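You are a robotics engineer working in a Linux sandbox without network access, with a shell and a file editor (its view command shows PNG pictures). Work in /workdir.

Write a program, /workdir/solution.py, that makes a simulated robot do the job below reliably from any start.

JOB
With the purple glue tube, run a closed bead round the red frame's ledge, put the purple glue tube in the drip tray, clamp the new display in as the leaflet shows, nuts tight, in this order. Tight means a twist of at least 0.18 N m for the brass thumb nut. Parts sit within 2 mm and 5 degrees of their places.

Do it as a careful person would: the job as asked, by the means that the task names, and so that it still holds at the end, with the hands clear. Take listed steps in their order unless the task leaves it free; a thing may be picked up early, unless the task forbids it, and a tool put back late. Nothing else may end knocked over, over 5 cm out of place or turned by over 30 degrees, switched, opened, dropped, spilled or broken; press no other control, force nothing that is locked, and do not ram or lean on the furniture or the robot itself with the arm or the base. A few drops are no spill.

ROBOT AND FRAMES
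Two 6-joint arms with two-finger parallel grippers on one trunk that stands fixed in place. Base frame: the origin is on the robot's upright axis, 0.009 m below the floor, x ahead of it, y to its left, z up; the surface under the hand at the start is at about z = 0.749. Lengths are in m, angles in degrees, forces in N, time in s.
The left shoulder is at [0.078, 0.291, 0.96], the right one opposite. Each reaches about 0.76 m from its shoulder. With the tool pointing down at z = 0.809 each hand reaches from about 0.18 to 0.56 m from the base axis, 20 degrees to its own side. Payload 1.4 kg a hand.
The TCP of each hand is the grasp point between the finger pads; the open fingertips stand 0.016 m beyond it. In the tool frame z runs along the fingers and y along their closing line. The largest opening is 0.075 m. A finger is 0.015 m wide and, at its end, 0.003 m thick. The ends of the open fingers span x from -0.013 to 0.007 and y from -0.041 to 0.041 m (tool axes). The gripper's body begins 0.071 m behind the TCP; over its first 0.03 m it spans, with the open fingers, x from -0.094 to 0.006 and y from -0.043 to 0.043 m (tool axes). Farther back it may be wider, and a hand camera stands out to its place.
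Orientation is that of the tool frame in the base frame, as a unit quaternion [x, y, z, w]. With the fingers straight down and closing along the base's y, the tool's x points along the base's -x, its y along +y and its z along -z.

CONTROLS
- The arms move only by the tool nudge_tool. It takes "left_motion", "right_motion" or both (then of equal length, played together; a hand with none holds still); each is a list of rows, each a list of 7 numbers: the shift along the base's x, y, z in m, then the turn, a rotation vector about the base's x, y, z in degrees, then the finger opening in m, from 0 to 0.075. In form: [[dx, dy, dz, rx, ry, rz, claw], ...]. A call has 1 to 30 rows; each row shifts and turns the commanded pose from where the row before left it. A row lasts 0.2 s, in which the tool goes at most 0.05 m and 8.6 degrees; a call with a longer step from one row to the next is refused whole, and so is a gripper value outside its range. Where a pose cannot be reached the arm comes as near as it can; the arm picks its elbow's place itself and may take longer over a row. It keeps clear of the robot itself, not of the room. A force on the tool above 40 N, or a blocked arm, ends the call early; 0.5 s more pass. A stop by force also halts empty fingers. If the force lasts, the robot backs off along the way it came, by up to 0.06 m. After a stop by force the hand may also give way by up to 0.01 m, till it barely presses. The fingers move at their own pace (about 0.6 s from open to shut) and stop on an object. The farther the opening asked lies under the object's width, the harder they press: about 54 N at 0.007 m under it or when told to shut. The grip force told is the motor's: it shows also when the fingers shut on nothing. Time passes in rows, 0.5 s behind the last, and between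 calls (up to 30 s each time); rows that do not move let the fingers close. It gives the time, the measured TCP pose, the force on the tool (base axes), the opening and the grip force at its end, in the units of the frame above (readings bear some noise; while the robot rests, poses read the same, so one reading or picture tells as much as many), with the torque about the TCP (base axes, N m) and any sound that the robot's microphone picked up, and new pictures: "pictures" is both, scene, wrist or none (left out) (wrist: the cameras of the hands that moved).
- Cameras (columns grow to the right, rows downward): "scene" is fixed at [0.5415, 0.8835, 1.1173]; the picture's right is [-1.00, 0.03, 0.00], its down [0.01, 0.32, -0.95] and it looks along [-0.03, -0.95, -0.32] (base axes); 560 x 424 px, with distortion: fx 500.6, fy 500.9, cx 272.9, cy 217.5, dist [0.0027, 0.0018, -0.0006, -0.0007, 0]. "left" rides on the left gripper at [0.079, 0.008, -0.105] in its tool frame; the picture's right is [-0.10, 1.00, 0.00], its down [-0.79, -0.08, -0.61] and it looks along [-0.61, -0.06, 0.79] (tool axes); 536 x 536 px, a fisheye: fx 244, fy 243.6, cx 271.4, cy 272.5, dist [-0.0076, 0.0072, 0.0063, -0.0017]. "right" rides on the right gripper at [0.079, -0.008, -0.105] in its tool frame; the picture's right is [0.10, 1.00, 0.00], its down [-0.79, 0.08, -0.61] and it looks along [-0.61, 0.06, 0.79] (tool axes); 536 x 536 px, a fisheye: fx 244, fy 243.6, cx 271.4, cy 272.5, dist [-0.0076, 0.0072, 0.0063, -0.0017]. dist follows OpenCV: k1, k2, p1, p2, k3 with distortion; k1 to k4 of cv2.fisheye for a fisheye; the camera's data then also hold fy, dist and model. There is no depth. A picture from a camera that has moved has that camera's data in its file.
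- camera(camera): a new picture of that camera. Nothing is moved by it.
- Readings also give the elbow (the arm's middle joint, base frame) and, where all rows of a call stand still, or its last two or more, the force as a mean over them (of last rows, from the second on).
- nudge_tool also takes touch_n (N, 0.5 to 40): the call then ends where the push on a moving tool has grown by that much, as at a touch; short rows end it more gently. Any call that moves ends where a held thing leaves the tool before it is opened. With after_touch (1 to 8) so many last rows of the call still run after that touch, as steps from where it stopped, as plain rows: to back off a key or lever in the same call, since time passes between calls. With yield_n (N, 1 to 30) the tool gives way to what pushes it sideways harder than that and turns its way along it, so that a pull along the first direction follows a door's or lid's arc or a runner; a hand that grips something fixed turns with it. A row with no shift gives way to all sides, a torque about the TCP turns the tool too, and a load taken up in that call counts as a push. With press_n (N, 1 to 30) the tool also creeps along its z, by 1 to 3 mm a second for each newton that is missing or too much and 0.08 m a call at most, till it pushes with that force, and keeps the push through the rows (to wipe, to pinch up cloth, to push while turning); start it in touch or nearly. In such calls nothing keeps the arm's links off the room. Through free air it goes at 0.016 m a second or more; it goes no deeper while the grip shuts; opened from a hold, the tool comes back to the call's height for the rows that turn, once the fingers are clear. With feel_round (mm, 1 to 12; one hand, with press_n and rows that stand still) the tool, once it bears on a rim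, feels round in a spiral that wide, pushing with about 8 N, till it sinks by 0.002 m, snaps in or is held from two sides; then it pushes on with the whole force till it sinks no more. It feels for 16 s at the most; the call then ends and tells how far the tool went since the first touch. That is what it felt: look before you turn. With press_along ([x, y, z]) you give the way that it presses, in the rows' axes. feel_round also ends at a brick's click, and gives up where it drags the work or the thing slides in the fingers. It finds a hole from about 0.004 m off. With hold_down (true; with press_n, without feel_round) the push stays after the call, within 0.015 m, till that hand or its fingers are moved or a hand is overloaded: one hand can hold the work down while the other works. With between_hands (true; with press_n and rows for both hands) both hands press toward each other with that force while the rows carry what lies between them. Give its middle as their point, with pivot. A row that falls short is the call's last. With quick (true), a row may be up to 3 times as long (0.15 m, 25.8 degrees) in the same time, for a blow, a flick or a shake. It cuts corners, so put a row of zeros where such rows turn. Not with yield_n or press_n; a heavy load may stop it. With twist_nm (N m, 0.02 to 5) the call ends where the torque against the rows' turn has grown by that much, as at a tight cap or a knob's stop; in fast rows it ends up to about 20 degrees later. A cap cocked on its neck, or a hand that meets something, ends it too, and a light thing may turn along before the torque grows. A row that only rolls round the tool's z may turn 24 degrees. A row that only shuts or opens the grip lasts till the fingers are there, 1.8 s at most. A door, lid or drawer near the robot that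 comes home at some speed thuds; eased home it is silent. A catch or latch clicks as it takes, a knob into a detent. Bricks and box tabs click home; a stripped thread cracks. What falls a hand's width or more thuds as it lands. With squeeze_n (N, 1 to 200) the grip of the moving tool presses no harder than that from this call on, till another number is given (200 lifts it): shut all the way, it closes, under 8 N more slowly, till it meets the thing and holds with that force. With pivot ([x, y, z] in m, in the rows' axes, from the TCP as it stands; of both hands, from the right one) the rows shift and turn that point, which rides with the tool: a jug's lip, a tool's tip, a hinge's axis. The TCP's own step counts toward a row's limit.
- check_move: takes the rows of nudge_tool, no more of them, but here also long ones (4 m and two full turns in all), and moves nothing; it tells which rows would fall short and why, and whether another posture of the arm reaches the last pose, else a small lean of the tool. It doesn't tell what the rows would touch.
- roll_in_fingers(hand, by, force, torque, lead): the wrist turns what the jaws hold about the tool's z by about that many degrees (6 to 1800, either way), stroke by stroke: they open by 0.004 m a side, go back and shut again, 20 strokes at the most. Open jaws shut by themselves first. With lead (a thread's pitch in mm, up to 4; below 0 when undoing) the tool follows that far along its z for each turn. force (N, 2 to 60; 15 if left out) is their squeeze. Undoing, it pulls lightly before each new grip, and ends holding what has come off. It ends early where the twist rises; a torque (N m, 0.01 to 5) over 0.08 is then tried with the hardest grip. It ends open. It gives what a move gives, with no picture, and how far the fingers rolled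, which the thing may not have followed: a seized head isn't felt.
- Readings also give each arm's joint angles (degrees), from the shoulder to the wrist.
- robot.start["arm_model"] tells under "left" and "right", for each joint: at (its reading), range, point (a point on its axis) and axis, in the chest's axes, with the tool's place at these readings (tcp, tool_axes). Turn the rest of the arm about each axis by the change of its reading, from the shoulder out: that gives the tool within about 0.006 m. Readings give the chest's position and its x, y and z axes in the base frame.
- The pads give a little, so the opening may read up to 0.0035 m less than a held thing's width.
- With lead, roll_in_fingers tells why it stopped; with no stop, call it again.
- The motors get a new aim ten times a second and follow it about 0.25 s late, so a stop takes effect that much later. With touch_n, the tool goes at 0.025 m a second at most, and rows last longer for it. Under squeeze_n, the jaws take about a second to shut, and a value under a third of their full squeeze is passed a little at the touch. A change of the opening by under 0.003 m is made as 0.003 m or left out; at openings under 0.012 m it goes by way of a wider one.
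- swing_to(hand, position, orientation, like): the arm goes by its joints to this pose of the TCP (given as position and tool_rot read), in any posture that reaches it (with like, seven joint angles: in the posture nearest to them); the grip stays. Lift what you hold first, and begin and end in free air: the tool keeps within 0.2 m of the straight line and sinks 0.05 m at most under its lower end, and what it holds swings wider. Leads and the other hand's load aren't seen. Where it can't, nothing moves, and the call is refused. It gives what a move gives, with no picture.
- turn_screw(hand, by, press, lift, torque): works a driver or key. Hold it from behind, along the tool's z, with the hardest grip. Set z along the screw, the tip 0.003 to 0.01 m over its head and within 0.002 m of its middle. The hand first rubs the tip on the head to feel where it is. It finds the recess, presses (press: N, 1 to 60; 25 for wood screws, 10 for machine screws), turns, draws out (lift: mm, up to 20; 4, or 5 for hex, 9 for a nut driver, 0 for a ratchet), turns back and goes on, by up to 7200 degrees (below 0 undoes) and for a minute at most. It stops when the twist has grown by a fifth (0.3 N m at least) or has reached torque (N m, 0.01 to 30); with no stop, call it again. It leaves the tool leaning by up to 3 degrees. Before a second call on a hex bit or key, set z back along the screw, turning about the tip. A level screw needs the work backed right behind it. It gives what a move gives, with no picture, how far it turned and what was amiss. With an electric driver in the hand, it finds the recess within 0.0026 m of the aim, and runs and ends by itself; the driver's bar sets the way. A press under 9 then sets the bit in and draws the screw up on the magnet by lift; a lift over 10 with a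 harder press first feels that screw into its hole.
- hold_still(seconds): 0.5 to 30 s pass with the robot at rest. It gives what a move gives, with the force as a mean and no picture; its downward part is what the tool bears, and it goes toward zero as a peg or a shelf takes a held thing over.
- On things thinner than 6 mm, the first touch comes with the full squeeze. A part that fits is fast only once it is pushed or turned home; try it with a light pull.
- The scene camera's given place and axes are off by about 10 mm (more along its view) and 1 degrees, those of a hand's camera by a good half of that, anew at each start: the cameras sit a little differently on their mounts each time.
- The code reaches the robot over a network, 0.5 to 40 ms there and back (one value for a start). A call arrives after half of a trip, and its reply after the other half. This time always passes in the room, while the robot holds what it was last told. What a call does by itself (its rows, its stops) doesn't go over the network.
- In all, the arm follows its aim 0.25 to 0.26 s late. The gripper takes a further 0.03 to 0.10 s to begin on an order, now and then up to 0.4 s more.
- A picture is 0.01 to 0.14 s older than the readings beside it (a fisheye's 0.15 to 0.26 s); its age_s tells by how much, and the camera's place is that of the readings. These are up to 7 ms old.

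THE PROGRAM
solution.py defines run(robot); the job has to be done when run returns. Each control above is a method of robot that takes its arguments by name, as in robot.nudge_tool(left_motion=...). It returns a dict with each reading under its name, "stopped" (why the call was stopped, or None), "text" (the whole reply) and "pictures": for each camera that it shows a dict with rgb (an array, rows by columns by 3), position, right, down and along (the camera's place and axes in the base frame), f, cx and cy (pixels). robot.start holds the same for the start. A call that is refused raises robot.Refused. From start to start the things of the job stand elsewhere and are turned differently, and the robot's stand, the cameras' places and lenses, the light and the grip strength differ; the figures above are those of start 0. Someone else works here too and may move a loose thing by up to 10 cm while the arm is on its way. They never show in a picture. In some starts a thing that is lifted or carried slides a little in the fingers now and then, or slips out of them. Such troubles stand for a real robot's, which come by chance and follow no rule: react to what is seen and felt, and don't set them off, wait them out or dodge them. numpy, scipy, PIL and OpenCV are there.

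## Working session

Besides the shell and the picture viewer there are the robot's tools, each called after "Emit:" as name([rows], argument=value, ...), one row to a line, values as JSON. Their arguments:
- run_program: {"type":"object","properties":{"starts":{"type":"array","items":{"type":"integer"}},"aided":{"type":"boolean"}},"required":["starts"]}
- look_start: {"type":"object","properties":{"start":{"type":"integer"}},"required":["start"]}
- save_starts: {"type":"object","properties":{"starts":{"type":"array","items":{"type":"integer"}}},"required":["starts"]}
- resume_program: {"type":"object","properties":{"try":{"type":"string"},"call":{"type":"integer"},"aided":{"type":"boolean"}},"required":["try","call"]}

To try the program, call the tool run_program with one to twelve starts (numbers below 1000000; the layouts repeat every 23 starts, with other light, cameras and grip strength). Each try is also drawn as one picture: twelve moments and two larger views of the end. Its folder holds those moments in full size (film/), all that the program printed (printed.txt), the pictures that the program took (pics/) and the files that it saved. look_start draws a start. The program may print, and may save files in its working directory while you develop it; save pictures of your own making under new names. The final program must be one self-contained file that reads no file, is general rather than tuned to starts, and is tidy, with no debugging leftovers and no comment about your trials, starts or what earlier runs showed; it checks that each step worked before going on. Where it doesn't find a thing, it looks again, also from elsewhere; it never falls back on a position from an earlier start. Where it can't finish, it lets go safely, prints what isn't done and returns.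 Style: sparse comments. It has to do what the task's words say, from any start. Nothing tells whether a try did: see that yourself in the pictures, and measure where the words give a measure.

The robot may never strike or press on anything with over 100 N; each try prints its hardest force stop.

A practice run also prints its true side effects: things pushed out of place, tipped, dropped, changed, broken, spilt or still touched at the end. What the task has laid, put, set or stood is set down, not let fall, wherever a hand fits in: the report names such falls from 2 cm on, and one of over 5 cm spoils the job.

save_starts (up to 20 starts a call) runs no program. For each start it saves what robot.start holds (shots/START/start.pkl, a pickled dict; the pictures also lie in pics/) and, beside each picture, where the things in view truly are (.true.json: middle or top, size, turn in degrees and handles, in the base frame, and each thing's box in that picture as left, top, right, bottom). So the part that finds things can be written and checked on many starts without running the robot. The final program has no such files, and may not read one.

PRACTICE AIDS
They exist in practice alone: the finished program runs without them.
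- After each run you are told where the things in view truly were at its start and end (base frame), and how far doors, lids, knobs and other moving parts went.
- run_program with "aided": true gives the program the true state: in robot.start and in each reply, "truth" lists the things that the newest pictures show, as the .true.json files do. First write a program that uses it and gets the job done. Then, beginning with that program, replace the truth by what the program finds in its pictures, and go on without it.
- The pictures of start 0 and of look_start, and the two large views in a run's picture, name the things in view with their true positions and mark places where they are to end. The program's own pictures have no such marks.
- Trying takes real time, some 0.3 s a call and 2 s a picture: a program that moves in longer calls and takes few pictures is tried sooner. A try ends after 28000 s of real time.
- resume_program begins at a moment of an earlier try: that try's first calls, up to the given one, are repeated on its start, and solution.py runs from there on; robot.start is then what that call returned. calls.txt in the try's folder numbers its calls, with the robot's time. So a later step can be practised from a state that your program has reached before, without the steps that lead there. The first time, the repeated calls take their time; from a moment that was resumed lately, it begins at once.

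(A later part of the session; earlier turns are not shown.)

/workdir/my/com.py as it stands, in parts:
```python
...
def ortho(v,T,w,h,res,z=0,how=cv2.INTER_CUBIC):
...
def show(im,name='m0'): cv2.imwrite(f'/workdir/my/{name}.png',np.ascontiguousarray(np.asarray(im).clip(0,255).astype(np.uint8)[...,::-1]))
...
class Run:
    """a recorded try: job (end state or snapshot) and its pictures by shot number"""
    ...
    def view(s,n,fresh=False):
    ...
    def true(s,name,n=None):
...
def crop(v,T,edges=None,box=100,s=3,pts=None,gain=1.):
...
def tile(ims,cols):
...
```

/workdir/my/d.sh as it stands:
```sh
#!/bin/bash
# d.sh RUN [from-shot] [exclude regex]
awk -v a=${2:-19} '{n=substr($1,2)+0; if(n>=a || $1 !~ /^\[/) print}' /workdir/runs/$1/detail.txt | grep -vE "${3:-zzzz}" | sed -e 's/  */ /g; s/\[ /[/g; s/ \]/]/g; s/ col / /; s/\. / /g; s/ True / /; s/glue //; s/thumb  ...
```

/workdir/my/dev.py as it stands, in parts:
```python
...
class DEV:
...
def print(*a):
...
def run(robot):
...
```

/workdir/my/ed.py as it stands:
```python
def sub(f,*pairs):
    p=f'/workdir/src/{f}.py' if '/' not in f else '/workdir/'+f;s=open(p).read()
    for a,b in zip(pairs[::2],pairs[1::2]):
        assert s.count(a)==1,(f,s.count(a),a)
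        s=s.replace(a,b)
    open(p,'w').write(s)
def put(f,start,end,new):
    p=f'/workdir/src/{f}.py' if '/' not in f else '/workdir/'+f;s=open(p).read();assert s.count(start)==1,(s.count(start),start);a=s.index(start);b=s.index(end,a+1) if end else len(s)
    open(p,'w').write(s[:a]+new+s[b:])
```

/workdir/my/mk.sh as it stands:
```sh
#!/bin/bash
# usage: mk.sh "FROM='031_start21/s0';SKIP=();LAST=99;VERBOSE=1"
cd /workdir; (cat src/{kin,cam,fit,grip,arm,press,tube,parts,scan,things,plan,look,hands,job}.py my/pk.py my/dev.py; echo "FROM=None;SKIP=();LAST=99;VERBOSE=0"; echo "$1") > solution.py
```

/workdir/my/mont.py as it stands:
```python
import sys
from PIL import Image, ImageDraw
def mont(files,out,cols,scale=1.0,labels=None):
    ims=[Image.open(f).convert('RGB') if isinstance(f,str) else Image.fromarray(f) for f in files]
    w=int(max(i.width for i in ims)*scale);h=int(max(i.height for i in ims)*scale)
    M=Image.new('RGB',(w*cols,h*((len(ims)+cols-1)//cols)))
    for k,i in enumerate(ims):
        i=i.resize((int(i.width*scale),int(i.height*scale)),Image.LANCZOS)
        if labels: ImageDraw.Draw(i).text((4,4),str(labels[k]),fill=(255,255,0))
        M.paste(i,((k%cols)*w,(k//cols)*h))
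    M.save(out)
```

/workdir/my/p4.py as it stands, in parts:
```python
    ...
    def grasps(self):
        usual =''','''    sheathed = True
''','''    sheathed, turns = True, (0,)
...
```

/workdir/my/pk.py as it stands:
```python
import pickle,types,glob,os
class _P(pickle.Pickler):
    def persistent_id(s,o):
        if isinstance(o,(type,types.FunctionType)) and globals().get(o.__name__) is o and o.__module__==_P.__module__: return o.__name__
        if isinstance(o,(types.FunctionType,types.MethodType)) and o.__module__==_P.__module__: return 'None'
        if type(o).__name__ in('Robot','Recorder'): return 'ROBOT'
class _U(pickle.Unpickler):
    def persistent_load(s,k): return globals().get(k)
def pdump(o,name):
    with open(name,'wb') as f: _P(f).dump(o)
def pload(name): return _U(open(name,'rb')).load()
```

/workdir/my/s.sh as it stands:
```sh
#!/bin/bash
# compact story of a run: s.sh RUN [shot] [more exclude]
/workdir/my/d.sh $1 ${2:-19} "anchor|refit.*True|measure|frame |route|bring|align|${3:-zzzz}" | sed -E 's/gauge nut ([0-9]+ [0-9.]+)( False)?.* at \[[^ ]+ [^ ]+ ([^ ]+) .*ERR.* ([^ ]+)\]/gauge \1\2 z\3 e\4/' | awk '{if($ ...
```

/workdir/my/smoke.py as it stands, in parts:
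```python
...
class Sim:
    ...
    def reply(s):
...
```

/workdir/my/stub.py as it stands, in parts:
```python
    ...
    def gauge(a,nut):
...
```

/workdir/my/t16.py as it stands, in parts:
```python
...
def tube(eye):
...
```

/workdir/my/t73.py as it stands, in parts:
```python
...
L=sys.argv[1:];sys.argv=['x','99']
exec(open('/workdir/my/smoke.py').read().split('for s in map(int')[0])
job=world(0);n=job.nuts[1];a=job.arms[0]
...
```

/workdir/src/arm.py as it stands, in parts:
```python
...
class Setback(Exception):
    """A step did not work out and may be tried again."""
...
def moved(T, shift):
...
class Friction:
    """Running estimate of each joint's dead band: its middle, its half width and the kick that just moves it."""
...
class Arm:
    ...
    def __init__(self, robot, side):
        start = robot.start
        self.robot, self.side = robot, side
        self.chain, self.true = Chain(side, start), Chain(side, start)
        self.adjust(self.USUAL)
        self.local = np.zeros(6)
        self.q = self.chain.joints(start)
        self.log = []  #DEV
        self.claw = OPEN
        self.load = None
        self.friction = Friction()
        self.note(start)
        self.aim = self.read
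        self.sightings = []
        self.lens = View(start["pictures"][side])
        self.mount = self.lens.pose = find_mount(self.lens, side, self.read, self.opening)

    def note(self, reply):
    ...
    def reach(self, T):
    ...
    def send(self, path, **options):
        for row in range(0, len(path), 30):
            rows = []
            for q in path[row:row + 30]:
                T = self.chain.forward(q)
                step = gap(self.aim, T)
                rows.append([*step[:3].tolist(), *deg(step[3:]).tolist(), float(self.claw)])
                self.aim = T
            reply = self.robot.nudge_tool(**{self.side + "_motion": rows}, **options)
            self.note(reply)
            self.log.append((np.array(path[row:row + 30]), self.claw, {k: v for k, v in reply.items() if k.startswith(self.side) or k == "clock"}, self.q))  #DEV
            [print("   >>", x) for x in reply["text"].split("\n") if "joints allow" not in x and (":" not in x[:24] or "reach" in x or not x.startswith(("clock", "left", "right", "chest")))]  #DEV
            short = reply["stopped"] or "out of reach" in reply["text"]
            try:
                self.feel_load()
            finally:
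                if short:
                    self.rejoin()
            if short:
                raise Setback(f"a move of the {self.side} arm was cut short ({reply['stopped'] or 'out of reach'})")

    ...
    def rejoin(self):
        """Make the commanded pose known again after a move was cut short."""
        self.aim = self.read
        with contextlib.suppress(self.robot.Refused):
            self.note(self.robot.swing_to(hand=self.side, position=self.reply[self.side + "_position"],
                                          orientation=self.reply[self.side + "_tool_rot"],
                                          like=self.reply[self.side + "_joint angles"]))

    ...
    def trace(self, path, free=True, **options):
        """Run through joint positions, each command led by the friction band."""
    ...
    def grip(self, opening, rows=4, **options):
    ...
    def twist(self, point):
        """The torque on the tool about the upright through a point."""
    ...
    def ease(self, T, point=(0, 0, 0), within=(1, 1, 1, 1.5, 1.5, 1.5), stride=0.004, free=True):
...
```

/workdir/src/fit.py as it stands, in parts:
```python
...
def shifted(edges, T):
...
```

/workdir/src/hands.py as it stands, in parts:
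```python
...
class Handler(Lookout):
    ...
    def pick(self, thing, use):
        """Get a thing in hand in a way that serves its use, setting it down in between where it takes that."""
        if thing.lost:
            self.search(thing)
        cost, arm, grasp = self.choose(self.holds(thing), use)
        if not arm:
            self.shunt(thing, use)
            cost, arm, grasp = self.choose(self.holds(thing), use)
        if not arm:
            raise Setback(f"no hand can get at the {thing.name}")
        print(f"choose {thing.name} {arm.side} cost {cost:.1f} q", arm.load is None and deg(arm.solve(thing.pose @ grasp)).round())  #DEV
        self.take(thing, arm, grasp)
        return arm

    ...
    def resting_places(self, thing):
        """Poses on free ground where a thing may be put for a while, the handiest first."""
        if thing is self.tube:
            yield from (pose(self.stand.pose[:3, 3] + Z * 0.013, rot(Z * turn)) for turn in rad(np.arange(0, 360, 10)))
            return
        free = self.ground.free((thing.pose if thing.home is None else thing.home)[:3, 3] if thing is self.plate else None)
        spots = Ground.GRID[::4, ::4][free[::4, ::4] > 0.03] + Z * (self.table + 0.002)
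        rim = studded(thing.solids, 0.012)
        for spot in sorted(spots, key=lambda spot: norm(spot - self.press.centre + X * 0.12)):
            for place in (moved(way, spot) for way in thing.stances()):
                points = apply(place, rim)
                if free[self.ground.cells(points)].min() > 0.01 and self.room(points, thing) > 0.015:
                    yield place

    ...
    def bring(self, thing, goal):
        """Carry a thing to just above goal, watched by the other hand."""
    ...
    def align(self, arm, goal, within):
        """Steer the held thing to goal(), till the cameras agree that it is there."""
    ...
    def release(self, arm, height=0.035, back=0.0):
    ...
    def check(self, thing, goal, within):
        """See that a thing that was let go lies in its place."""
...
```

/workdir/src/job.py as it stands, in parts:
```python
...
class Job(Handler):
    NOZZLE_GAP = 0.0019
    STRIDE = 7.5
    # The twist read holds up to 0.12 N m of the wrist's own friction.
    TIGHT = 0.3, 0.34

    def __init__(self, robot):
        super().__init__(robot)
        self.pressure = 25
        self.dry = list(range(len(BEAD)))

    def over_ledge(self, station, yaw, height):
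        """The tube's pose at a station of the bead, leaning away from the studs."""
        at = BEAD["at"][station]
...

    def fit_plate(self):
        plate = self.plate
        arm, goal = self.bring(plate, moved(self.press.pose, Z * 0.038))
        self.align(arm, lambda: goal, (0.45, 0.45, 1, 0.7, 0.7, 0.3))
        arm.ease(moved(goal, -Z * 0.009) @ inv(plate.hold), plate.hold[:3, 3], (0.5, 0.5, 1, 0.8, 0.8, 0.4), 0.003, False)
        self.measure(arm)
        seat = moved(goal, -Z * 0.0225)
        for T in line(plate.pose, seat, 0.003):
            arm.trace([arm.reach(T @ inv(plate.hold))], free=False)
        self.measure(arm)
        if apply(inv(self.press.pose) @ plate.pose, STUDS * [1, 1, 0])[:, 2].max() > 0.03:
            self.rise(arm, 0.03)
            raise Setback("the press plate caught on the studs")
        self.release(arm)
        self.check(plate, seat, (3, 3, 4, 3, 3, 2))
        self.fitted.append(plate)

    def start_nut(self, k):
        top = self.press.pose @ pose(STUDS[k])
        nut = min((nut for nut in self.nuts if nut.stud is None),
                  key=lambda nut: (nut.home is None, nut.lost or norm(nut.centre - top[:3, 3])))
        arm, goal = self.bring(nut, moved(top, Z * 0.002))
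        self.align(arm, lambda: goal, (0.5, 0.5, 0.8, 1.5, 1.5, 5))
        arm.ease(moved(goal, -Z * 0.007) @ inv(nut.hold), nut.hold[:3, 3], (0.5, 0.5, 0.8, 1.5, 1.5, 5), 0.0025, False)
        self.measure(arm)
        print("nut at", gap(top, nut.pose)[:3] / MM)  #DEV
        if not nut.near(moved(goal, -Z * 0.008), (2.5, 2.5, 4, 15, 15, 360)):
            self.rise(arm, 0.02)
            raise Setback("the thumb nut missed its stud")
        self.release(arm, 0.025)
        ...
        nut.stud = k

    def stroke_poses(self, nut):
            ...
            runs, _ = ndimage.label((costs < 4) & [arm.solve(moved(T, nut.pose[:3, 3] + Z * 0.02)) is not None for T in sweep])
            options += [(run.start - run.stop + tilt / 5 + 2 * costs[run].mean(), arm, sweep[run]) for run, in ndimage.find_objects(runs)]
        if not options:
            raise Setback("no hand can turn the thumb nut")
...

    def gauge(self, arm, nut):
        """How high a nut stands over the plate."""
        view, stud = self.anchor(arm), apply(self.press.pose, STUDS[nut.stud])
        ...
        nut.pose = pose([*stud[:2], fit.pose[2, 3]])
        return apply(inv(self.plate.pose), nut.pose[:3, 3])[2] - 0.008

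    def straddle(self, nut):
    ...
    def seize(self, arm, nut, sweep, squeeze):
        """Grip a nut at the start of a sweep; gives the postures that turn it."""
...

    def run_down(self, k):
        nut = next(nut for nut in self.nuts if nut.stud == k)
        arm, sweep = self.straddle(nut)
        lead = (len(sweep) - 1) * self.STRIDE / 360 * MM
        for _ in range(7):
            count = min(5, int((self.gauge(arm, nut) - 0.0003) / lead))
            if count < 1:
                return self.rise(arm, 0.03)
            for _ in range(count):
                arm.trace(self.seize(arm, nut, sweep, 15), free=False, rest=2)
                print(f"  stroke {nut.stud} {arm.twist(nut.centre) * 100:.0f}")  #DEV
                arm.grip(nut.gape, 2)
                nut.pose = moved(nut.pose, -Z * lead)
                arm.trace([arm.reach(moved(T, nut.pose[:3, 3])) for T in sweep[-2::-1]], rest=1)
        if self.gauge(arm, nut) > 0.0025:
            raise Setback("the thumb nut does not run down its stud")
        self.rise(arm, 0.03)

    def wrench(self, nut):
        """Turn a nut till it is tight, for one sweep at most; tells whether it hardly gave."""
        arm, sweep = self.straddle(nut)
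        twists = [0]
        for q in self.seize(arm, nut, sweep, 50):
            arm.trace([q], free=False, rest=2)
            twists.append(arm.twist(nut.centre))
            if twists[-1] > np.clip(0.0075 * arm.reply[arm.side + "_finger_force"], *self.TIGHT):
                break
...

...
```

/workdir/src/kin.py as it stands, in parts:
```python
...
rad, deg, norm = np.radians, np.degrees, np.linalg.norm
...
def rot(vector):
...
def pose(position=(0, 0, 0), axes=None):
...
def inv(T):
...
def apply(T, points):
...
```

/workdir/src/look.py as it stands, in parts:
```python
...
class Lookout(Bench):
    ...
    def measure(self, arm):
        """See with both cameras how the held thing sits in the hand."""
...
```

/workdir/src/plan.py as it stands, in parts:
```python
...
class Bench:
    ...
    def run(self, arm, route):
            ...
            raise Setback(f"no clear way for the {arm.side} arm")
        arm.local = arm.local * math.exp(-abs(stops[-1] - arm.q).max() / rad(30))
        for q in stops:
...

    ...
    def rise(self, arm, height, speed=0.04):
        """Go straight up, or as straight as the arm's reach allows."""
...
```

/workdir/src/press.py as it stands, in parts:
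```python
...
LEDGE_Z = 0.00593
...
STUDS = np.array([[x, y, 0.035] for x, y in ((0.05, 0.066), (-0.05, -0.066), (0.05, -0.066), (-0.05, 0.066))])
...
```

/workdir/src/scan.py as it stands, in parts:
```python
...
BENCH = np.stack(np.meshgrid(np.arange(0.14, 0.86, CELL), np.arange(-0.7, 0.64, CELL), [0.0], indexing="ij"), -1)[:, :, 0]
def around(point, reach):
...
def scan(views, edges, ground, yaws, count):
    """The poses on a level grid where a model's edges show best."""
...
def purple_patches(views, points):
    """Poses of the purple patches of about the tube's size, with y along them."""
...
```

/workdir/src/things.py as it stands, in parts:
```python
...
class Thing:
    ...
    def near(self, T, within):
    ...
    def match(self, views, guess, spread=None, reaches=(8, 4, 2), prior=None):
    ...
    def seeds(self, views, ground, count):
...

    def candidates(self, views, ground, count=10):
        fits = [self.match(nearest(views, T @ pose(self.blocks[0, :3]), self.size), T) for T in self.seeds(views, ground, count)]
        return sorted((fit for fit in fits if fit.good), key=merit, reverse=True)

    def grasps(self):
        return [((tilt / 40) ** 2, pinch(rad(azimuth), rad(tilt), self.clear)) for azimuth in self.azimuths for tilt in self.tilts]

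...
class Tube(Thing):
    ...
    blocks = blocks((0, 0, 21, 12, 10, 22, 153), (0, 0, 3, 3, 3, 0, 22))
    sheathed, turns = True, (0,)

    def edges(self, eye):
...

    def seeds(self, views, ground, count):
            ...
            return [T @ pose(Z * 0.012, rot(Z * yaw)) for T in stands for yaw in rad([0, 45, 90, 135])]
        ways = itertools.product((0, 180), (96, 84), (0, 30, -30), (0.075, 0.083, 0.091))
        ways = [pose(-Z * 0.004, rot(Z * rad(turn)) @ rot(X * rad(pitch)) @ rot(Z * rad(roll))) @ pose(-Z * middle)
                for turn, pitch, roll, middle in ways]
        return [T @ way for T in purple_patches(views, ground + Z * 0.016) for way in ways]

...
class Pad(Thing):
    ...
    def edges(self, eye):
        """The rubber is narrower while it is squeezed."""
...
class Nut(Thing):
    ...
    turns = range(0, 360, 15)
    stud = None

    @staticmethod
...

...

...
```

```bash
cd /workdir/my; python - <<'E'
from ed import *
sub('arm','''        """Make the commanded pose known again after a move was cut short."""
        self.aim = self.read
''','''        """Make the commanded pose known again: it is lost in a move that is cut short, and drifts from call to call."""
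        self.aim, self.calls = self.read, 0
        self.friction.state[0] = Friction.USUAL[0]
''','''        self.aim = self.read
        self.sightings = []''','''        self.aim, self.calls = self.read, 0
        self.sightings = []''','''            self.note(reply)
            self.log''','''            self.note(reply)
            self.calls += 1
            self.log''')
sub('plan','''        arm.local = arm.local * math.exp(''','''        if arm.calls > 20:
            arm.rejoin()
        arm.local = arm.local * math.exp(''')
put('job','    def fit_plate(self):','    def start_nut','''    def fit_plate(self):
        plate = self.plate
        arm, goal = self.bring(plate, moved(self.press.pose, Z * 0.038))
        self.align(arm, lambda: goal, (0.45, 0.45, 1, 0.7, 0.7, 0.3))
        for depth in (0.009, 0.016, 0.0225, 0.023, 0.0235, 0.024):
            arm.ease(moved(goal, -Z * depth) @ inv(plate.hold), plate.hold[:3, 3], (0.45, 0.45, 1, 0.8, 0.8, 0.35), 0.003, False)
            self.measure(arm)
            if apply(inv(self.press.pose) @ plate.pose, STUDS * [1, 1, 0])[:, 2].max() < 0.0175:
                break
        if not plate.near(moved(goal, -Z * 0.022), (3, 3, 5, 4, 4, 2)):
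            self.rise(arm, 0.03)
            raise Setback("the press plate caught on the studs")
        self.release(arm)
        self.check(plate, moved(goal, -Z * 0.0225), (2.2, 2.2, 1.9, 1.2, 1.5, 2))
        self.fitted.append(plate)

''')
sub('job','''run.start - run.stop + tilt / 5 + 2 * costs[run].mean()''','''run.start - run.stop + tilt / 5 + 4 * costs[run].mean()''',
'''"""How high a nut stands over the plate."""''','''"""How far a nut has gone down its stud."""''',
'''        return apply(inv(self.plate.pose), nut.pose[:3, 3])[2] - 0.008''','''        return stud[2] - nut.pose[2, 3]''')
put('job','    def run_down(self, k):','    def wrench','''    def run_down(self, k):
        """Turn a nut down till it is just clear of the plate, which one nut alone would lever up."""
        nut = next(nut for nut in self.nuts if nut.stud == k)
        arm, sweep = self.straddle(nut)
        lead = (len(sweep) - 1) * self.STRIDE / 360 * self.PITCH
        least = min(self.gauge(arm, nut) + nut.thread / 2, 0.008)
        while nut.thread > lead / 2:
            path = self.seize(arm, nut, sweep, 15)
            arm.trace(path[:3], free=False, rest=2)
            nut.drags += (arm.twist(nut.centre),)
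            arm.trace(path[3:], free=False, rest=2)
            print(f"  stroke {nut.stud} {nut.drags[-1] * 100:.0f} {arm.twist(nut.centre) * 100:.0f}")  #DEV
            arm.grip(nut.gape, 2)
            nut.pose, nut.thread = moved(nut.pose, -Z * lead), nut.thread - lead
            arm.trace([arm.reach(moved(T, nut.pose[:3, 3])) for T in sweep[-2::-1]], rest=1)
        if self.gauge(arm, nut) < least:
            nut.thread = 2 * self.PITCH
            raise Setback("the thumb nut does not run down its stud")
        self.rise(arm, 0.03)
        self.fitted.append(nut)

''')
sub('job','''            twists.append(arm.twist(nut.centre))
            if twists[-1] > np.clip(0.0075 * arm.reply''','''            twists.append(arm.twist(nut.centre) - np.clip(np.median(nut.drags), 0.04, 0.15))
            if twists[-1] > np.clip(0.006 * arm.reply''',
'''    # The twist read holds up to 0.12 N m of the wrist's own friction.
    TIGHT = 0.3, 0.34
''','''    PITCH = 0.001
    # The twist beyond the wrist's own drag, for a weak and for a strong grip.
    TIGHT = 0.24, 0.28
''','''for run, in ndimage.find_objects(runs)]''','''for run, in ndimage.find_objects(runs)
                        if run.stop - run.start > 6]''')
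sub('things','''    stud = None
''','''    stud, thread, drags = None, 0.0047, ()
''')
E
cd ..; for r in 041_start22 041_start4; do my/s.sh $r 18 "zzz" | tail -32; done
```

```text
[18] spot stand 369 0.46 d [0 0 0 0 0 0.] at [118.1 -6.2 -11.5 -0 -0.1 3.5] 
[18] spot tube 391 0.59 d [0 0 0 0 0 0.] at [119.3 -6.5 -0.6 0.2 -0.1 13.3] ERR [0.2 0.2 -2.1]
[18] spot drip tray 573 0.82 d [0 0 0 0 0 0.] at [171.1 191 -12.2 -0.7 -1.8 90.2] ERR [0.8 0.9 -0.2]
[18] spot display 774 0.80 d [0 0 0 0 0 0.] at [-54.9 206.2 -1.3 0.6 0.3 8.3] [-0 2.] ERR [1.1 0.2 -1.8]
[18] spot pad 570 0.79 d [0 0 0 0 0 0.] at [48.1 221.6 1.9 -5.9 -1 -171.9] [9 35.] ERR [0.4 0.7 0.9]
[18] spot plate 1200 0.69 d [0 0 0 0 0 0.] at [104.1 -282.7 0.7 1.7 -9.9 158.9] ERR [-1 1.2 -0.3]
[18] spot nut 327 0.78 d [0 0 0 3.9 -6 0.2] at [-91.4 0.6 -12.3 4.1 -5.8 3.6] [48 79.] ERR [-0.1 1 -0.3]
[18] spot nut 302 0.70 d [0 0 0 -0.6 -1.5 -0.] at [-79.4 -75.8 -13.1 -0.6 -1.5 3.6] [48 79.] ERR [-0.6 0.3 -1.1]
[18] spot nut 342 0.66 d [0 0 0 -4 -8.2 -0.3] at [-142.4 -343.4 -9 -3.8 -8.3 3.6] [48 79.] ERR [0.6 1 3.]
[18] spot nut 352 0.64 d [0 0 0 -1.5 -3.7 -0.] at [-137.7 -237.8 -10.9 -1.4 -3.7 3.6] [48 79.] ERR [0.8 0.4 1.1]
[18] == step 0 finding the things 88.2 cpu 14
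[18] choose tube left cost 22.0 q [-36 30 21 -7 37 -30.]
[21] gripped tube 0.0179 8.3
[27] dose 2 21.5 0.0158
[27] Setback: test drop.
[27] >> heard: thud
[31] spot tube 647 0.79 d [0 0 0 0 0 0.] at [18.7 232.8 23.6 91.2 -38.5 -33.6] ERR [-0.4 -0.5 0.2]
[31] choose tube left cost 27.0 q [-42 30 61 -6 41 98.]
[34] gripped tube 0.0382 7.5
[42] dose 3 20.6 0.0355
[44] dose 4 20.8 0.0355
[46] dose 5 20.1 0.0355
[48] dose 6 21.2 0.0355
[52] dose 7 20.9 0.0355
[54] dose 8 20.9 0.0355
[62] dose 9 20.6 0.0355
[64] dose 10 20.3 0.0357
[64] == step 1 the bead of 363.1 cpu 35
[64] choose tube left cost 21.9 q False
[64] tray cost 0.4 [76.3 2.9 16.3] [-18 55 -15 41 27 71.]
[67] patch [-21.3 9.3 0.4]
[67] == step 2 the tube into the drip tray 400.0 cpu 36
[18] spot stand 303 0.38 d [0 0 0 0 0 0.] at [152.1 -55.6 -11 -0 -0 2.5] 
[18] spot tube 343 0.53 d [0 0 0 0 0 0.] at [151.4 -52 0.3 2 0.2 3.7] ERR [-0.4 0.9 -1.2]
[18] spot drip tray 531 0.82 d [0 0 0 0 0 0.] at [145.9 222.6 -10.3 -0.8 -1.1 82.9] ERR [0 -2.1 1.7]
[18] spot display 729 0.71 d [0 0 0 0 0 0.] at [-95.8 249.2 -0.7 0.2 1.2 -12.9] [-2 -0.] ERR [1.8 0.4 -1.2]
[18] spot pad 505 0.70 d [0 0 0 0 0 0.] at [5.3 225.7 2.5 5.3 0.8 166.6] [59 70.] ERR [1.2 -0.1 1.5]
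[18] spot plate 1207 0.69 d [0 0 0 0 0 0.] at [154 -217 -3.1 9.8 1.4 173.6] ERR [-0.5 -0.2 -1.]
[18] spot nut 392 0.88 d [0 0 0 0.4 -1.6 0.] at [-145.9 24.5 -12.1 0.5 -1.6 2.6] [79 81.] ERR [-0.1 0.6 -0.1]
[18] spot nut 370 0.83 d [0 0 0 0.9 -4 0.] at [-94.8 13.6 -12.2 1 -4 2.6] [79 81.] ERR [-0.1 0.1 -0.2]
[18] spot nut 332 0.75 d [0 0 0 -2.6 -2.6 -0.1] at [-90.7 -158.3 -6.3 -2.5 -2.7 2.6] [79 81.] ERR [-0.9 0.7 -0.3]
[18] == step 0 finding the things 90.2 cpu 15
[18] choose tube left cost 22.2 q [-39 41 4 -6 34 -25.]
[21] gripped tube 0.0178 7.5
[29] dose 24 20.3 0.0166
[29] Setback: test drop.
[45] Setback: the tube is not in sight.
[61] Setback: the tube is not in sight.
[77] Setback: the tube is not in sight.
[77] == step 1 the bead of False 401.5 cpu 28
[77] Not done: the bead of glue
```

```bash
cd /workdir/my; cat > t1.py <<'E'
from com import *
R=Run('041_start22');j=R.job
ims=[crop(R.view(n),j.press.pose,box=250,s=2) for n in (63,64)]
R=Run('041_start4');j=R.job
t=R.true('purple',33)[0];print(t)
ims+=[crop(R.view(n),pose(t[0]),box=250,s=2) for n in (30,32)]
show(tile(ims,2))
V=[R.view(n) for n in range(30,34)]
for h in (0,.012,.024,.036): print([(T[:3,3]-t[0])*1000 for T in purple_patches(V,around(t[0],.18)+Z*(j.table+h+.016))])
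E
python t1.py; cat ../src/scan.py ../src/tube.py
```

```text
(array([0.52, 0.1 , 0.74]), {'name': 'purple glue tube', 'centre': [0.506, 0.075, 0.746], 'size': [0.046, 0.028, 0.153], 'yaw': -8.0, 'tilt': 83, 'foot_top_z': [0.723, 0.769]})
[array([-11.52, -18.81,   4.  ])]
[]
[]
[]


# ----------------------------------------------------- searching the bench

CELL = 0.003
BENCH = np.stack(np.meshgrid(np.arange(0.14, 0.86, CELL), np.arange(-0.7, 0.64, CELL), [0.0], indexing="ij"), -1)[:, :, 0]


def around(point, reach):
    inside = abs(BENCH - np.clip(point, BENCH[0, 0], BENCH[-1, -1])) < reach
    return BENCH[np.ix_(inside[:, 0, 0], inside[0, :, 1])]


def sharpness(view, points):
    rays = view.pose[:3, 3] - points
    return np.maximum(rays[..., 2], 0.02) / norm(rays, axis=-1) ** 3


def slopes(views, points):
    """Colour gradient over a level grid, blended from all views."""
    total, weights = 0, 1e-3
    for view in views:
        uv = view.pixel(points)
        colour = view.sample(view.rgb, uv)
        weight = (cv2.erode(view.sees(uv).astype(np.uint8), None) * sharpness(view, points) ** 2).astype(np.float32)
        total += np.stack([cv2.Sobel(colour, -1, 0, 1), cv2.Sobel(colour, -1, 1, 0)]) * weight[..., None]
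        weights += weight[..., None]
    return total / weights / 8


def scan(views, edges, ground, yaws, count):
    """The poses on a level grid where a model's edges show best."""
    edges = edges(Z) if callable(edges) else edges
    edges = edges[edges["kind"] != RIDGE]
    edges = edges[::max(1, len(edges) // 70)]
    rows, cols, rim = *ground.shape[:2], 60

    @functools.cache
    def field(level):
        return slopes(views, ground + Z * level * 0.008)

    @functools.cache
    def response(level, tint, either, sector):
        down, right = field(level) if either else field(level) @ np.float32(tint)[:, None]
        c, s = math.cos(sector * np.pi / 12), math.sin(sector * np.pi / 12)
        across, along = down * c + right * s, norm(right * c - down * s, axis=2)
        across = norm(across, axis=2) if either else across[..., 0]
        return np.pad(cv2.dilate(np.maximum(across - along, 0) / (abs(across) + 1.5), None), rim)

    scores = np.zeros((len(yaws), rows, cols), np.float32)
    for score, yaw in zip(scores, yaws):
        for edge in shifted(edges, pose(axes=rot(Z * yaw))):
            i, j = np.round(edge["at"][:2] / CELL).astype(int) + rim
            sector = round(math.atan2(edge["out"][1], edge["out"][0]) * 12 / np.pi) % 24
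            score += response(round(edge["at"][2] / 0.008), tuple(edge["tint"]), edge["kind"] == EITHER, sector)[i:i + rows, j:j + cols]
        score[:] = cv2.blur(score, (3, 3))
    seeds = []
    for _ in range(count):
        k, i, j = np.unravel_index(scores.argmax(), scores.shape)
        seeds.append(pose(ground[i, j], rot(Z * yaws[k])))
        scan.last.append(scores[k, i, j] / len(edges))  #DEV
        scores[abs(wrap(yaws - yaws[k])) < rad(25), max(i - 5, 0):i + 6, max(j - 5, 0):j + 6] = 0
    return seeds
scan.last = []  #DEV


def nearest(views, T, size, count=6):
    """The views that show most of a thing at T, and largest."""
    points = apply(T, circle(size, 0.01, count=8))
    worth = [(view.sees(view.pixel(points)) * sharpness(view, points) ** 0.5).sum() for view in views]
    return [views[k] for k in np.argsort(worth)[:-count - 1:-1]]


def tones(views, points):
    """The logarithm of the points' colour in each view that shows them."""
    pixels = [view.pixel(points) for view in views]
    return np.ma.stack([np.ma.array(np.log(view.sample(view.rgb, uv) + 25), mask=np.dstack([~view.sees(uv)] * 3))
                        for view, uv in zip(views, pixels)])


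def purple_patches(views, points):
    """Poses of the purple patches of about the tube's size, with y along them."""
    colour = tones(views, points)
    purple = ((colour[..., ::2].min(3) - colour[..., 1] > 0.11).mean(0) > 0.55).filled(False)
    labels, count = ndimage.label(ndimage.binary_dilation(purple, iterations=4))
    for label in range(count):
        patch = points[purple & (labels == label + 1)]
        middle, size, turn = cv2.minAreaRect(patch[:, :2].astype(np.float32))
        if len(patch) > 15 and 0.045 < max(size) < 0.11:
            yield pose([*middle, patch[0, 2]], rot(Z * rad(turn + 90 * (size[0] > size[1]))))


class Ground:
    """Where the green mat lies bare, and where unknown things stand up from it."""

    GRID = BENCH[::3, ::3]

    def __init__(self, views, table):
        flat = tones(views, self.GRID + Z * table)
        cast = np.ma.median(flat - np.ma.median(flat, 0), (1, 2), keepdims=True)
        ground = np.ma.median(flat - cast, 0)
        mat = ndimage.binary_opening((ground[..., 1] - ground[..., ::2].max(2) > 0.08).filled(False))
        green = np.ma.median(ground[mat], 0)
        self.bare = ((ground - green).std(2) < 0.05).filled(False)
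        self.dull = (ground.std(2) < 0.15).filled(False) & ~self.bare
        mat = cv2.fillConvexPoly(mat.astype(np.uint8), cv2.convexHull(np.argwhere(mat.T)), 1)
        mat = ndimage.binary_erosion(mat, iterations=6, border_value=1)
        posts = []
        for height in (0.03, 0.045, 0.06):
            layer = tones(views, self.GRID + Z * (table + height)) - cast
            usual = np.ma.median(layer, 0)
            alike = (((layer - usual).std(3) < 0.09).mean(0) > 0.7) & (layer.count(0)[..., 0] >= 3)
            vivid = ((usual - green).std(2) > 0.11) & (usual.std(2) > 0.15)
            posts.append(self.GRID[mat & (alike & vivid).filled(False)] + Z * (table + height))
        self.posts = np.concatenate(posts)
        self.dull &= mat

    def cells(self, points):
        return tuple(np.clip(np.round((points - self.GRID[0, 0])[..., :2] / (3 * CELL)), 0, np.subtract(self.bare.shape, 1)).astype(int).T)

    def free(self, beside=None):
        """How far each cell is from anything but the mat, or the flat sheet under a given point."""
        sheets, _ = ndimage.label(self.dull)
        clear = self.bare if beside is None else self.bare | self.dull & (sheets == sheets[self.cells(beside)])
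        return ndimage.distance_transform_edt(ndimage.binary_closing(clear)) * 3 * CELL


# ---------------------------------------------------------------- the tube

def ovals(*rows):
    return np.concatenate([circle(1, z) * [a, b, 1] for z, a, b in rows]) * MM


TUBE_RING = (47.84, 14.37, 13.27)
TUBE_NOZZLE = ovals((5.3, 1.4, 1.4), (14.37, 2.86, 2.86))
TUBE_SHOULDER = ovals((22.46, 11.0, 11.0), (24.17, 13.07, 12.91), TUBE_RING)
TUBE_WAIST = ovals(TUBE_RING, (78.4, 17.7, 10.95))
TUBE_BODY = ovals(TUBE_RING, (79.1, 17.4, 10.67), (117, 20.73, 5.58), (143.3, 22.84, 0.73))
TUBE_CRIMP = ovals((143.3, 22.84, 0.73), (153, 22.84, 0.73))
TUBE_SOLIDS = [ovals((0, 1, 1), (22, 4, 4)), TUBE_SHOULDER, TUBE_BODY, TUBE_CRIMP]


def tube_edges(eye):
    nozzle = outline(TUBE_NOZZLE, eye, LIGHT, spacing=0.001)
    shoulder = outline(TUBE_SHOULDER, eye, LIGHT, spacing=0.0015)
    waist = outline(TUBE_WAIST, eye, GREEN)
    beside = abs(shoulder["at"] @ unit(np.cross(Z, eye))) > 0.0045
    return np.concatenate([nozzle[nozzle["at"][:, 2] < 0.0125], shoulder[beside & (shoulder["at"][:, 2] < 0.045)],
                           waist[abs(waist["at"][:, 2] - 0.063) < 0.013],
                           toward(loop(ovals(TUBE_RING), LIGHT, kind=RIDGE, spacing=0.0015), eye, 0.4)])


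def tube_outline(eye):
    body, crimp = (outline(solid, eye, LIGHT, kind=EITHER, spacing=0.003) for solid in (TUBE_BODY, TUBE_CRIMP))
    band = strand([[-0.02, 0, 0.1454], [0.02, 0, 0.1454]], Z, LIGHT, spacing=0.003)
    return np.concatenate([body[abs(body["at"][:, 2] - 0.0995) < 0.0435], crimp[crimp["at"][:, 2] > 0.1435],
                           band[abs(unit(eye - band["at"])[:, 1]) > 0.3]])
```

View /workdir/my/m0.png

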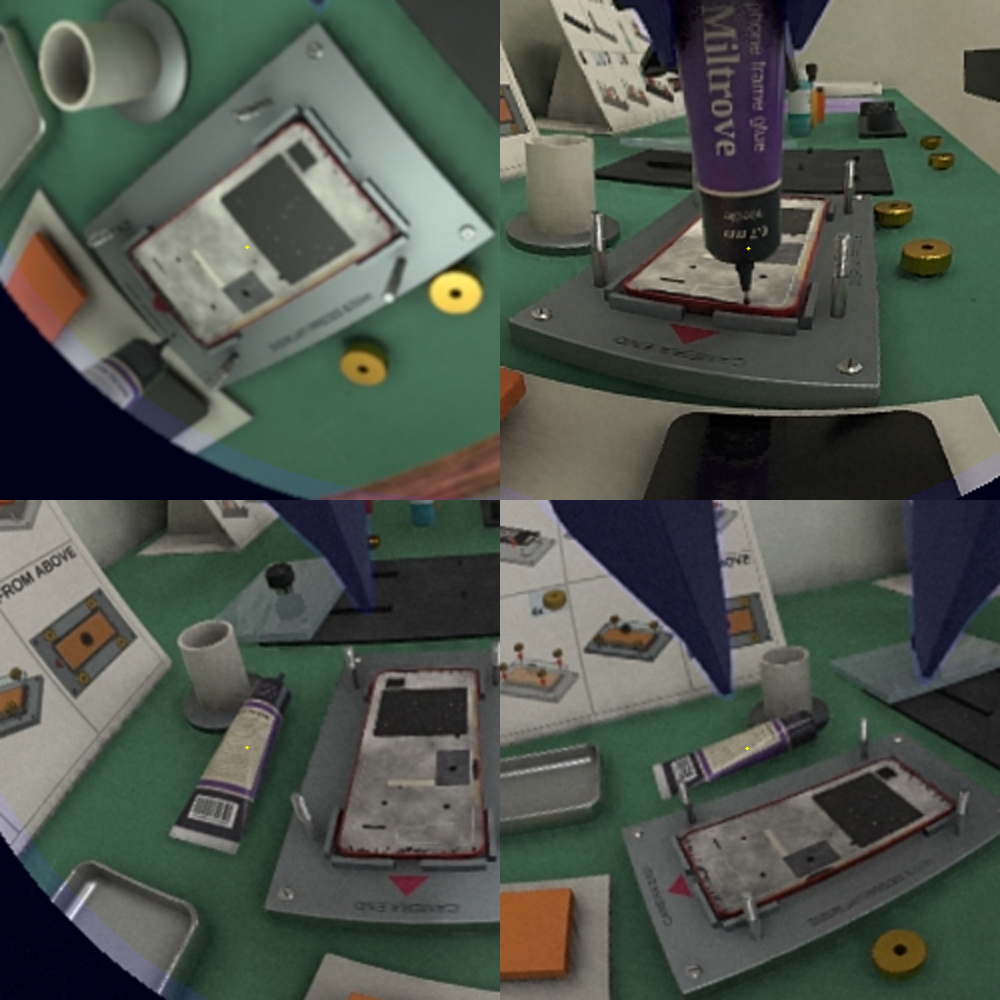

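```bash
cd /workdir/my; python - <<'E'
from ed import *
sub('things','''        ways = itertools.product((0, 180), (96, 84), (0, 30, -30), (0.075, 0.083, 0.091))
        ways = [pose(-Z * 0.004, rot(Z * rad(turn)) @ rot(X * rad(pitch)) @ rot(Z * rad(roll))) @ pose(-Z * middle)
                for turn, pitch, roll, middle in ways]''','''        ways = itertools.product((0, 0.011, -0.011), (0, 180), (96, 84), (0, 30, -30), np.arange(0.057, 0.11, 0.012))
        ways = [pose((aside, 0, -0.004), rot(Z * rad(turn)) @ rot(X * rad(pitch)) @ rot(Z * rad(roll))) @ pose(-Z * middle)
                for aside, turn, pitch, roll, middle in ways]''')
E
cat > t1.py <<'E'
from com import *
import time
R=Run('041_start22');j=R.job
ims=[ortho(v:=R.view(n),inv(v.pose)@j.press.pose@pose((0,.06,0)),.06,.09,.0003,LEDGE_Z)*1.3 for n in (22,35,47,63)]
show(tile(ims,4))
R=Run('041_start4');j=R.job
t=R.true('purple',33)[0]
V=[R.view(n) for n in range(30,34)];t0=time.time()
F=j.tube.candidates(V,around(t[0],.18)+Z*j.table)
for f in F[:40:5]: print(f.count,round(f.support,2),(apply(f.pose,Z*.0765)-t[0])*1000,f.pose[:3,2])
print(time.time()-t0)
E
python t1.py
```

```text
6.9200921058654785
```

View /workdir/my/m0.png

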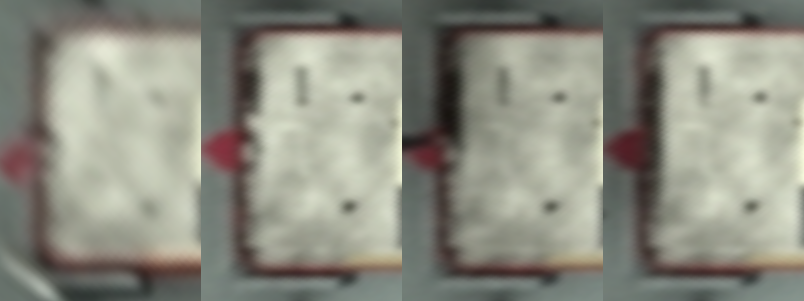

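```bash
cd /workdir/my; cat > t1.py <<'E'
from com import *
R=Run('041_start4');j=R.job;th=j.tube
t=R.true('purple',33)[0];print(th.sheathed)
V=[R.view(n) for n in range(30,34)]
S=th.seeds(V,around(t[0],.18)+Z*j.table,10);print(len(S),min(norm(apply(T,Z*.0765)-t[0]) for T in S))
F=sorted((th.match(V,T) for T in S),key=merit,reverse=True)
for f in F[:6]: print(f.count,round(f.support,2),(apply(f.pose,Z*.0765)-t[0])*1000,f.pose[:3,2])
show(tile([crop(v,F[0].pose,th.edges,box=160,s=2,gain=1.5) for v in V],4),'m1')
E
python t1.py
```

```text
False
180 0.009554982448934036
274 0.35 [-33.99  -8.96  -1.18] [-0.59  0.8  -0.14]
275 0.35 [-34.46 -10.05   1.61] [-0.54  0.83  0.14]
272 0.35 [-34.41  -9.91  -0.51] [-0.6   0.79 -0.12]
265 0.35 [  9.19 -31.22  -3.07] [ 0.63 -0.77 -0.12]
257 0.33 [-10.98 -37.53   2.76] [-0.61  0.79  0.11]
255 0.32 [-24.96 -20.74  -0.59] [-0.59  0.81 -0.07]
```

```bash
cd /workdir/my; python - <<'E'
from ed import *
put('things','        ways = itertools.product((0, 0.011, -0.011)','    def grasps','''        flat = self.lying(0, 90, 0, 0.083)
        ground, count = ground + Z * 0.016, count // 2
        outlined = scan(views, shifted(self.edges(Y), flat), ground, rad(np.arange(0, 360, 5)), count)
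        ways = [self.lying(*way) for way in itertools.product((0, 180), (96, 84), (0, 30, -30), (0.075, 0.083, 0.091))]
        return [T @ way for T in (*outlined, *purple_patches(views, ground)) for way in ways]

    @staticmethod
    def lying(heading, pitch, roll, middle):
        return pose(-Z * 0.004, rot(Z * rad(heading)) @ rot(X * rad(pitch)) @ rot(Z * rad(roll))) @ pose(-Z * middle)

''')
put('hands','        if thing is self.tube:\n            yield from','        free = self','')
E
cat > t1.py <<'E'
from com import *
import time
for name,ns in (('041_start4',range(30,34)),('041_start22',range(28,31+1)),('041_start4',range(34,46))):
  R=Run(name);j=R.job;th=j.tube
  t=R.true('purple',ns[1])[0];print(name,t[0])
  V=[R.view(n) for n in ns];t0=time.time()
  for h in (0,.012,.024):
    F=th.candidates(V,(around(t[0],.18) if len(ns)<6 else BENCH)+Z*(j.table+h))
    for f in F[:1]+[f for f in F if norm(apply(f.pose,Z*.0765)-t[0])>.02][:1]: print(h,len(F),f.count,round(f.support,2),(apply(f.pose,Z*.0765)-t[0])*1000,f.pose[:3,2])
  print(time.time()-t0)
E
python t1.py
```

```text
041_start4 [0.52 0.1  0.74]
0 16 587 0.77 [-0.26 -1.36  0.26] [ 0.13  0.98 -0.12]
0 16 327 0.41 [-62.56   3.44   3.64] [ 0.06  0.98 -0.17]
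0.012 23 526 0.69 [-0.12 -1.29  1.  ] [ 0.14  0.98 -0.1 ]
0.012 23 355 0.43 [-62.49 -25.19  10.93] [0.11 0.99 0.04]
21.06469225883484
041_start22 [0.36 0.28 0.77]
0 18 374 0.46 [ 0.05 -0.83 -2.84] [-0.77 -0.64 -0.07]
0 18 318 0.43 [ 23.34  15.01 -13.72] [-0.77 -0.64 -0.02]
0.012 46 633 0.78 [-0.51 -0.3   0.15] [-0.75 -0.65 -0.13]
0.024 29 647 0.79 [-0.43 -0.45  0.21] [-0.75 -0.65 -0.12]
0.024 29 302 0.4 [16.36 13.13  5.19] [-0.77 -0.63 -0.07]
22.90002679824829
041_start4 [0.52 0.1  0.74]
0 54 714 0.61 [ 0.25 -0.04 -1.29] [ 0.11  0.99 -0.11]
0 54 581 0.47 [-158.61   24.86    1.84] [-0.06  0.99  0.15]
0.012 34 699 0.6 [ 0.36  0.1  -1.  ] [ 0.11  0.99 -0.12]
0.012 34 493 0.44 [ -5.9  -24.92   8.78] [0.07 1.   0.01]
0.024 28 584 0.5 [-2.27 -0.02  4.17] [ 0.12  0.98 -0.17]
0.024 28 479 0.42 [ -6.78 -17.97  11.34] [ 0.07  1.   -0.03]
30.701780557632446
```

```bash
cd /workdir/my; python - <<'E'
from ed import *
sub('things','''    @staticmethod
    def lying(''','''    def candidates(self, views, ground, count=10):
        return [fit for fit in super().candidates(views, ground, count) if self.sheathed or fit.support > 0.52]

    @staticmethod
    def lying(''','''    sheathed, turns = True, (0,)''','''    sheathed = True''')
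sub('hands','''        if not arm:
            self.shunt''','''        if not arm and thing.rigid:
            self.shunt''')
E
python smoke.py 041_start8 2>&1 | tail -8; cd ..; my/mk.sh "SHORT=1;DEV.tries=4"
```

```text
  File "<string>", line 35, in run_bead
  File "<string>", line 30, in take_tube
  File "<string>", line 36, in pick
  File "<string>", line 44, in take
  File "<string>", line 37, in glances
  File "<string>", line 190, in vantage
  File "<string>", line 136, in run
AttributeError: 'Arm' object has no attribute 'calls'
```

```bash
cd /workdir/my; cat smoke.py
```

```text
# whole job on a stand-in robot with stubbed vision: catches crashes and planning gaps
exec(open('/workdir/my/com.py').read())
import os,json,glob;os.makedirs(f'/tmp/smoke{sys.argv[1]}',exist_ok=True);os.chdir(f'/tmp/smoke{sys.argv[1]}')
VERBOSE=0;exec(open('/workdir/my/dev.py').read());DEV.tries=1
RealFit=Fit;seenfit=set()
class Fit:
    def __init__(s,views,edges,guess,spread,reaches=(6,3,2),prior=None):
        key=(sys._getframe(1).f_lineno,sys._getframe(2).f_lineno,sys._getframe(3).f_lineno)
        if key not in seenfit: seenfit.add(key);RealFit(views,edges,guess,spread,reaches[:1],prior)
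        s.pose=guess if prior is None else prior;s.count=300;s.support=.95;s.cover=np.eye(6)*1e-8;s.matches=[]
Thing.coloured=lambda *a:True
class Sim:
    class Refused(Exception): pass
    def __init__(s,st):
        s.start=st;s.ch={k:Chain(k,st) for k in('left','right')};s.q={k:c.joints(st) for k,c in s.ch.items()};s.c=dict(s.q);s.aim={k:toolpose(st,k) for k in s.q};s.op={k:.075 for k in s.q};s.t=0;s.sq=200
    def reply(s):
        r={'clock':s.t,'stopped':None,'text':'clock: 0'}
        for k,q in s.q.items():
            T=s.ch[k].forward(q);r.update({k+'_position':T[:3,3].tolist(),k+'_tool_rot':Rotation.from_matrix(T[:3,:3]).as_quat().tolist(),k+'_joint angles':np.insert(deg(q*s.ch[k].sign)+[0,0,90,0,90,0],2,0).tolist(),k+'_opening':s.op[k],k+'_finger_force':s.sq*.87,k+'_moment':[0,0,.6*(s.sq>=40 and s.op[k]<.03 and s.turned)],k+'_contact_force':[0,0,0]})
        return r
    turned=False
    def nudge_tool(s,**kw):
        s.sq=kw.get('squeeze_n',s.sq)
        for k in s.q:
            rows=kw.get(k+'_motion')
            if not rows: continue
            assert len(rows)<=30;json.dumps(kw)
            for r in rows+[[0]*6+rows[-1][6:]]*3:
                assert norm(r[:3])<=.05 and norm(r[3:6])<=8.6 and 0<=r[6]<=.075,r
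                A=s.aim[k];s.aim[k]=pose(A[:3,3]+r[:3],rot(rad(r[3:6]))@A[:3,:3]);c=s.ch[k].inverse(s.aim[k]);s.c[k]=s.c[k]+.7*(c-s.c[k])
                m=s.c[k]-Friction.USUAL[0];s.q[k]=np.clip(s.q[k],m-Friction.USUAL[1]+(JOINTS==0)*Arm.PLAY,m+Friction.USUAL[1]-(JOINTS==0)*Arm.PLAY)
            s.t+=.2*len(rows)+.5;a=s.job.arms[k=='right'];th=min((t for t in s.job.things if hasattr(t,'width')),key=lambda t:t.distance(a.tool[None,:3,3])+.005*(t in s.job.fitted[:3]))
            s.op[k]=max(rows[-1][6],((a.load or th).width-.001)*(rows[-1][6]<.01));s.turned=abs(sum(r[5] for r in rows))>4 or s.turned and rows[-1][6]<.01
        return s.reply()
    def hold_still(s,seconds): s.t+=seconds;return s.reply()
    def camera(s,camera): return {'pictures':s.start['pictures']}
def world(s):
    st=pickle.load(open(f'/workdir/shots/{s}/start.pkl','rb'));rb=Sim(st);T=[]
    for f in sorted(glob.glob(f'/workdir/shots/{s}/pics/*.true.json')):
        d=json.load(open(f));T+=d if isinstance(d,list) else d['things']
    job=rb.job=Job(rb);tr={t['name']:t for t in T}
    def put(th,t,h,dy): th.pose=pose(np.array(t.get('centre',t.get('top')))-Z*h,rot(Z*rad(t['yaw']+dy)));th.lost=False
    put(job.press,tr['red frame'],.004,180);put(job.tube,tr['purple glue tube'],.0765,0);put(job.stand,tr['purple glue tube'],.0885,0);put(job.tray,tr['drip'],.004,0)
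    put(job.display,tr['new display'],.0015,180);put(job.pad,tr['rubber press pad'],.004,90);put(job.plate,tr['clear press plate'],.0172,90)
    N={tuple(t['centre']):t for t in T if 'nut' in t['name']}
    for n,t in zip(job.nuts,N.values()): put(n,t,.007,0)
    job.table=job.press.pose[2,3]+TABLE_Z
    for a in job.arms: job.park(a)
    job.floor=job.table+.006;g=job.ground=Ground.__new__(Ground);g.bare=Ground.GRID[...,0]>job.press.pose[0,3]-.17;g.dull=g.bare&False
    def spot(thing,*a,**k): thing.lost=False;return True
    job.spot=spot
    for a in job.arms: a.calibrate=lambda m:None
    if 'stub' in globals(): stub(job)
    return job
if os.path.exists('/workdir/my/stub.py'): exec(open('/workdir/my/stub.py').read())
def recorded(name):
    R=Run(name,'s0');job=R.job;k=int(name.split('start')[1]);st=pickle.load(open(f'/workdir/shots/{k if k<32 else k%23}/start.pkl','rb'));rb=Sim(st);rb.job=job
    if getattr(job,'ground',None) is None: job.ground=Ground([R.view(n,True) for n in range(1,19)],job.table)
    for a in job.arms:
        a.robot=rb;a.lens=View(st['pictures'][a.side]);a.lens.pose=a.mount;rb.q[a.side]=rb.c[a.side]=a.q;rb.aim[a.side]=a.aim;a.calibrate=lambda m:None
    for t in job.things: t.hand=None;t.seen=[]
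    job.true=None;stub(job);return job
for s in sys.argv[1:]:
    t0=time.time();job=world(int(s)) if s.isdigit() else recorded(s);out=[];DEV.say('#### layout',s)
    for k,(name,step) in enumerate(job.steps()):
        if k==0: continue
        if k>int(os.environ.get('LAST',99)): break
        try:
            step()
            out.append(f'{job.arms[0].robot.t:.0f}')
        except Setback as e: out.append(f'FAIL {k} {e}');break
    _print(s,' '.join(out),'cpu',round(time.time()-t0),flush=True)
```

```bash
cd /workdir/my; python - <<'E'
from ed import *
sub('my/smoke.py',"    def hold_still","    def swing_to(s,hand,position,orientation,like): s.aim[hand]=pose(position,Rotation.from_quat(orientation).as_matrix());return s.reply()\n    def hold_still","a.robot=rb;a.lens","a.calls=0;a.robot=rb;a.lens")
E
cat stub.py; python smoke.py 041_start8 2>&1 | tail -8
```

```text
def stub(job):
    job.dry=job.dry[:6]
    def spot(thing,*a,**k):
        thing.lost=False
        return True
    job.spot=spot
    tt=job.tube_in_tray
    def intray(): tt();job.tube.lost=False;return True
    job.tube_in_tray=intray
    g=job.gaps
    def gaps(*a): g(*a);return []
    job.gaps=gaps
    if os.environ.get('TUMBLE'):
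        rng=np.random.default_rng(int(job.press.pose[0,3]*1e4))
        for n in job.nuts[1:]:
            if n.pose is not None: n.home=n.pose;n.pose=pose([*n.pose[:2,3],job.table])@(Nut.on_rim(rng.uniform(0,360)) if rng.random()<.65 else pose(Z*.014,rot(Y*np.pi)))
    gg=job.gauge
    def gauge(a,nut):
        P=nut.pose;gg(a,nut);nut.pose=P;return apply(inv(job.plate.pose),P[:3,3])[2]-.008
    job.gauge=gauge
    h=job.hidden_rim;n=[0]
    def hid(a):
        h(a);n[0]+=1;return RIM[:8*(n[0]==1)]
    job.hidden_rim=hid
041_start8 128 157 250 307 417 484 FAIL 7 the thumb nut does not run down its stud cpu 10
```

```bash
cd /workdir/my; sed -i 's/return apply(inv(job.plate.pose),P\[:3,3\])\[2\]-.008/return job.press.pose[2,3]+.035-P[2,3]/' stub.py; python smoke.py 041_start8 2>&1 | tail -8; cd ..; my/mk.sh "SHORT=1;DEV.tries=4"
```

```text
041_start8 128 157 250 307 417 484 648 712 878 939 1113 1181 1340 1403 cpu 18
```

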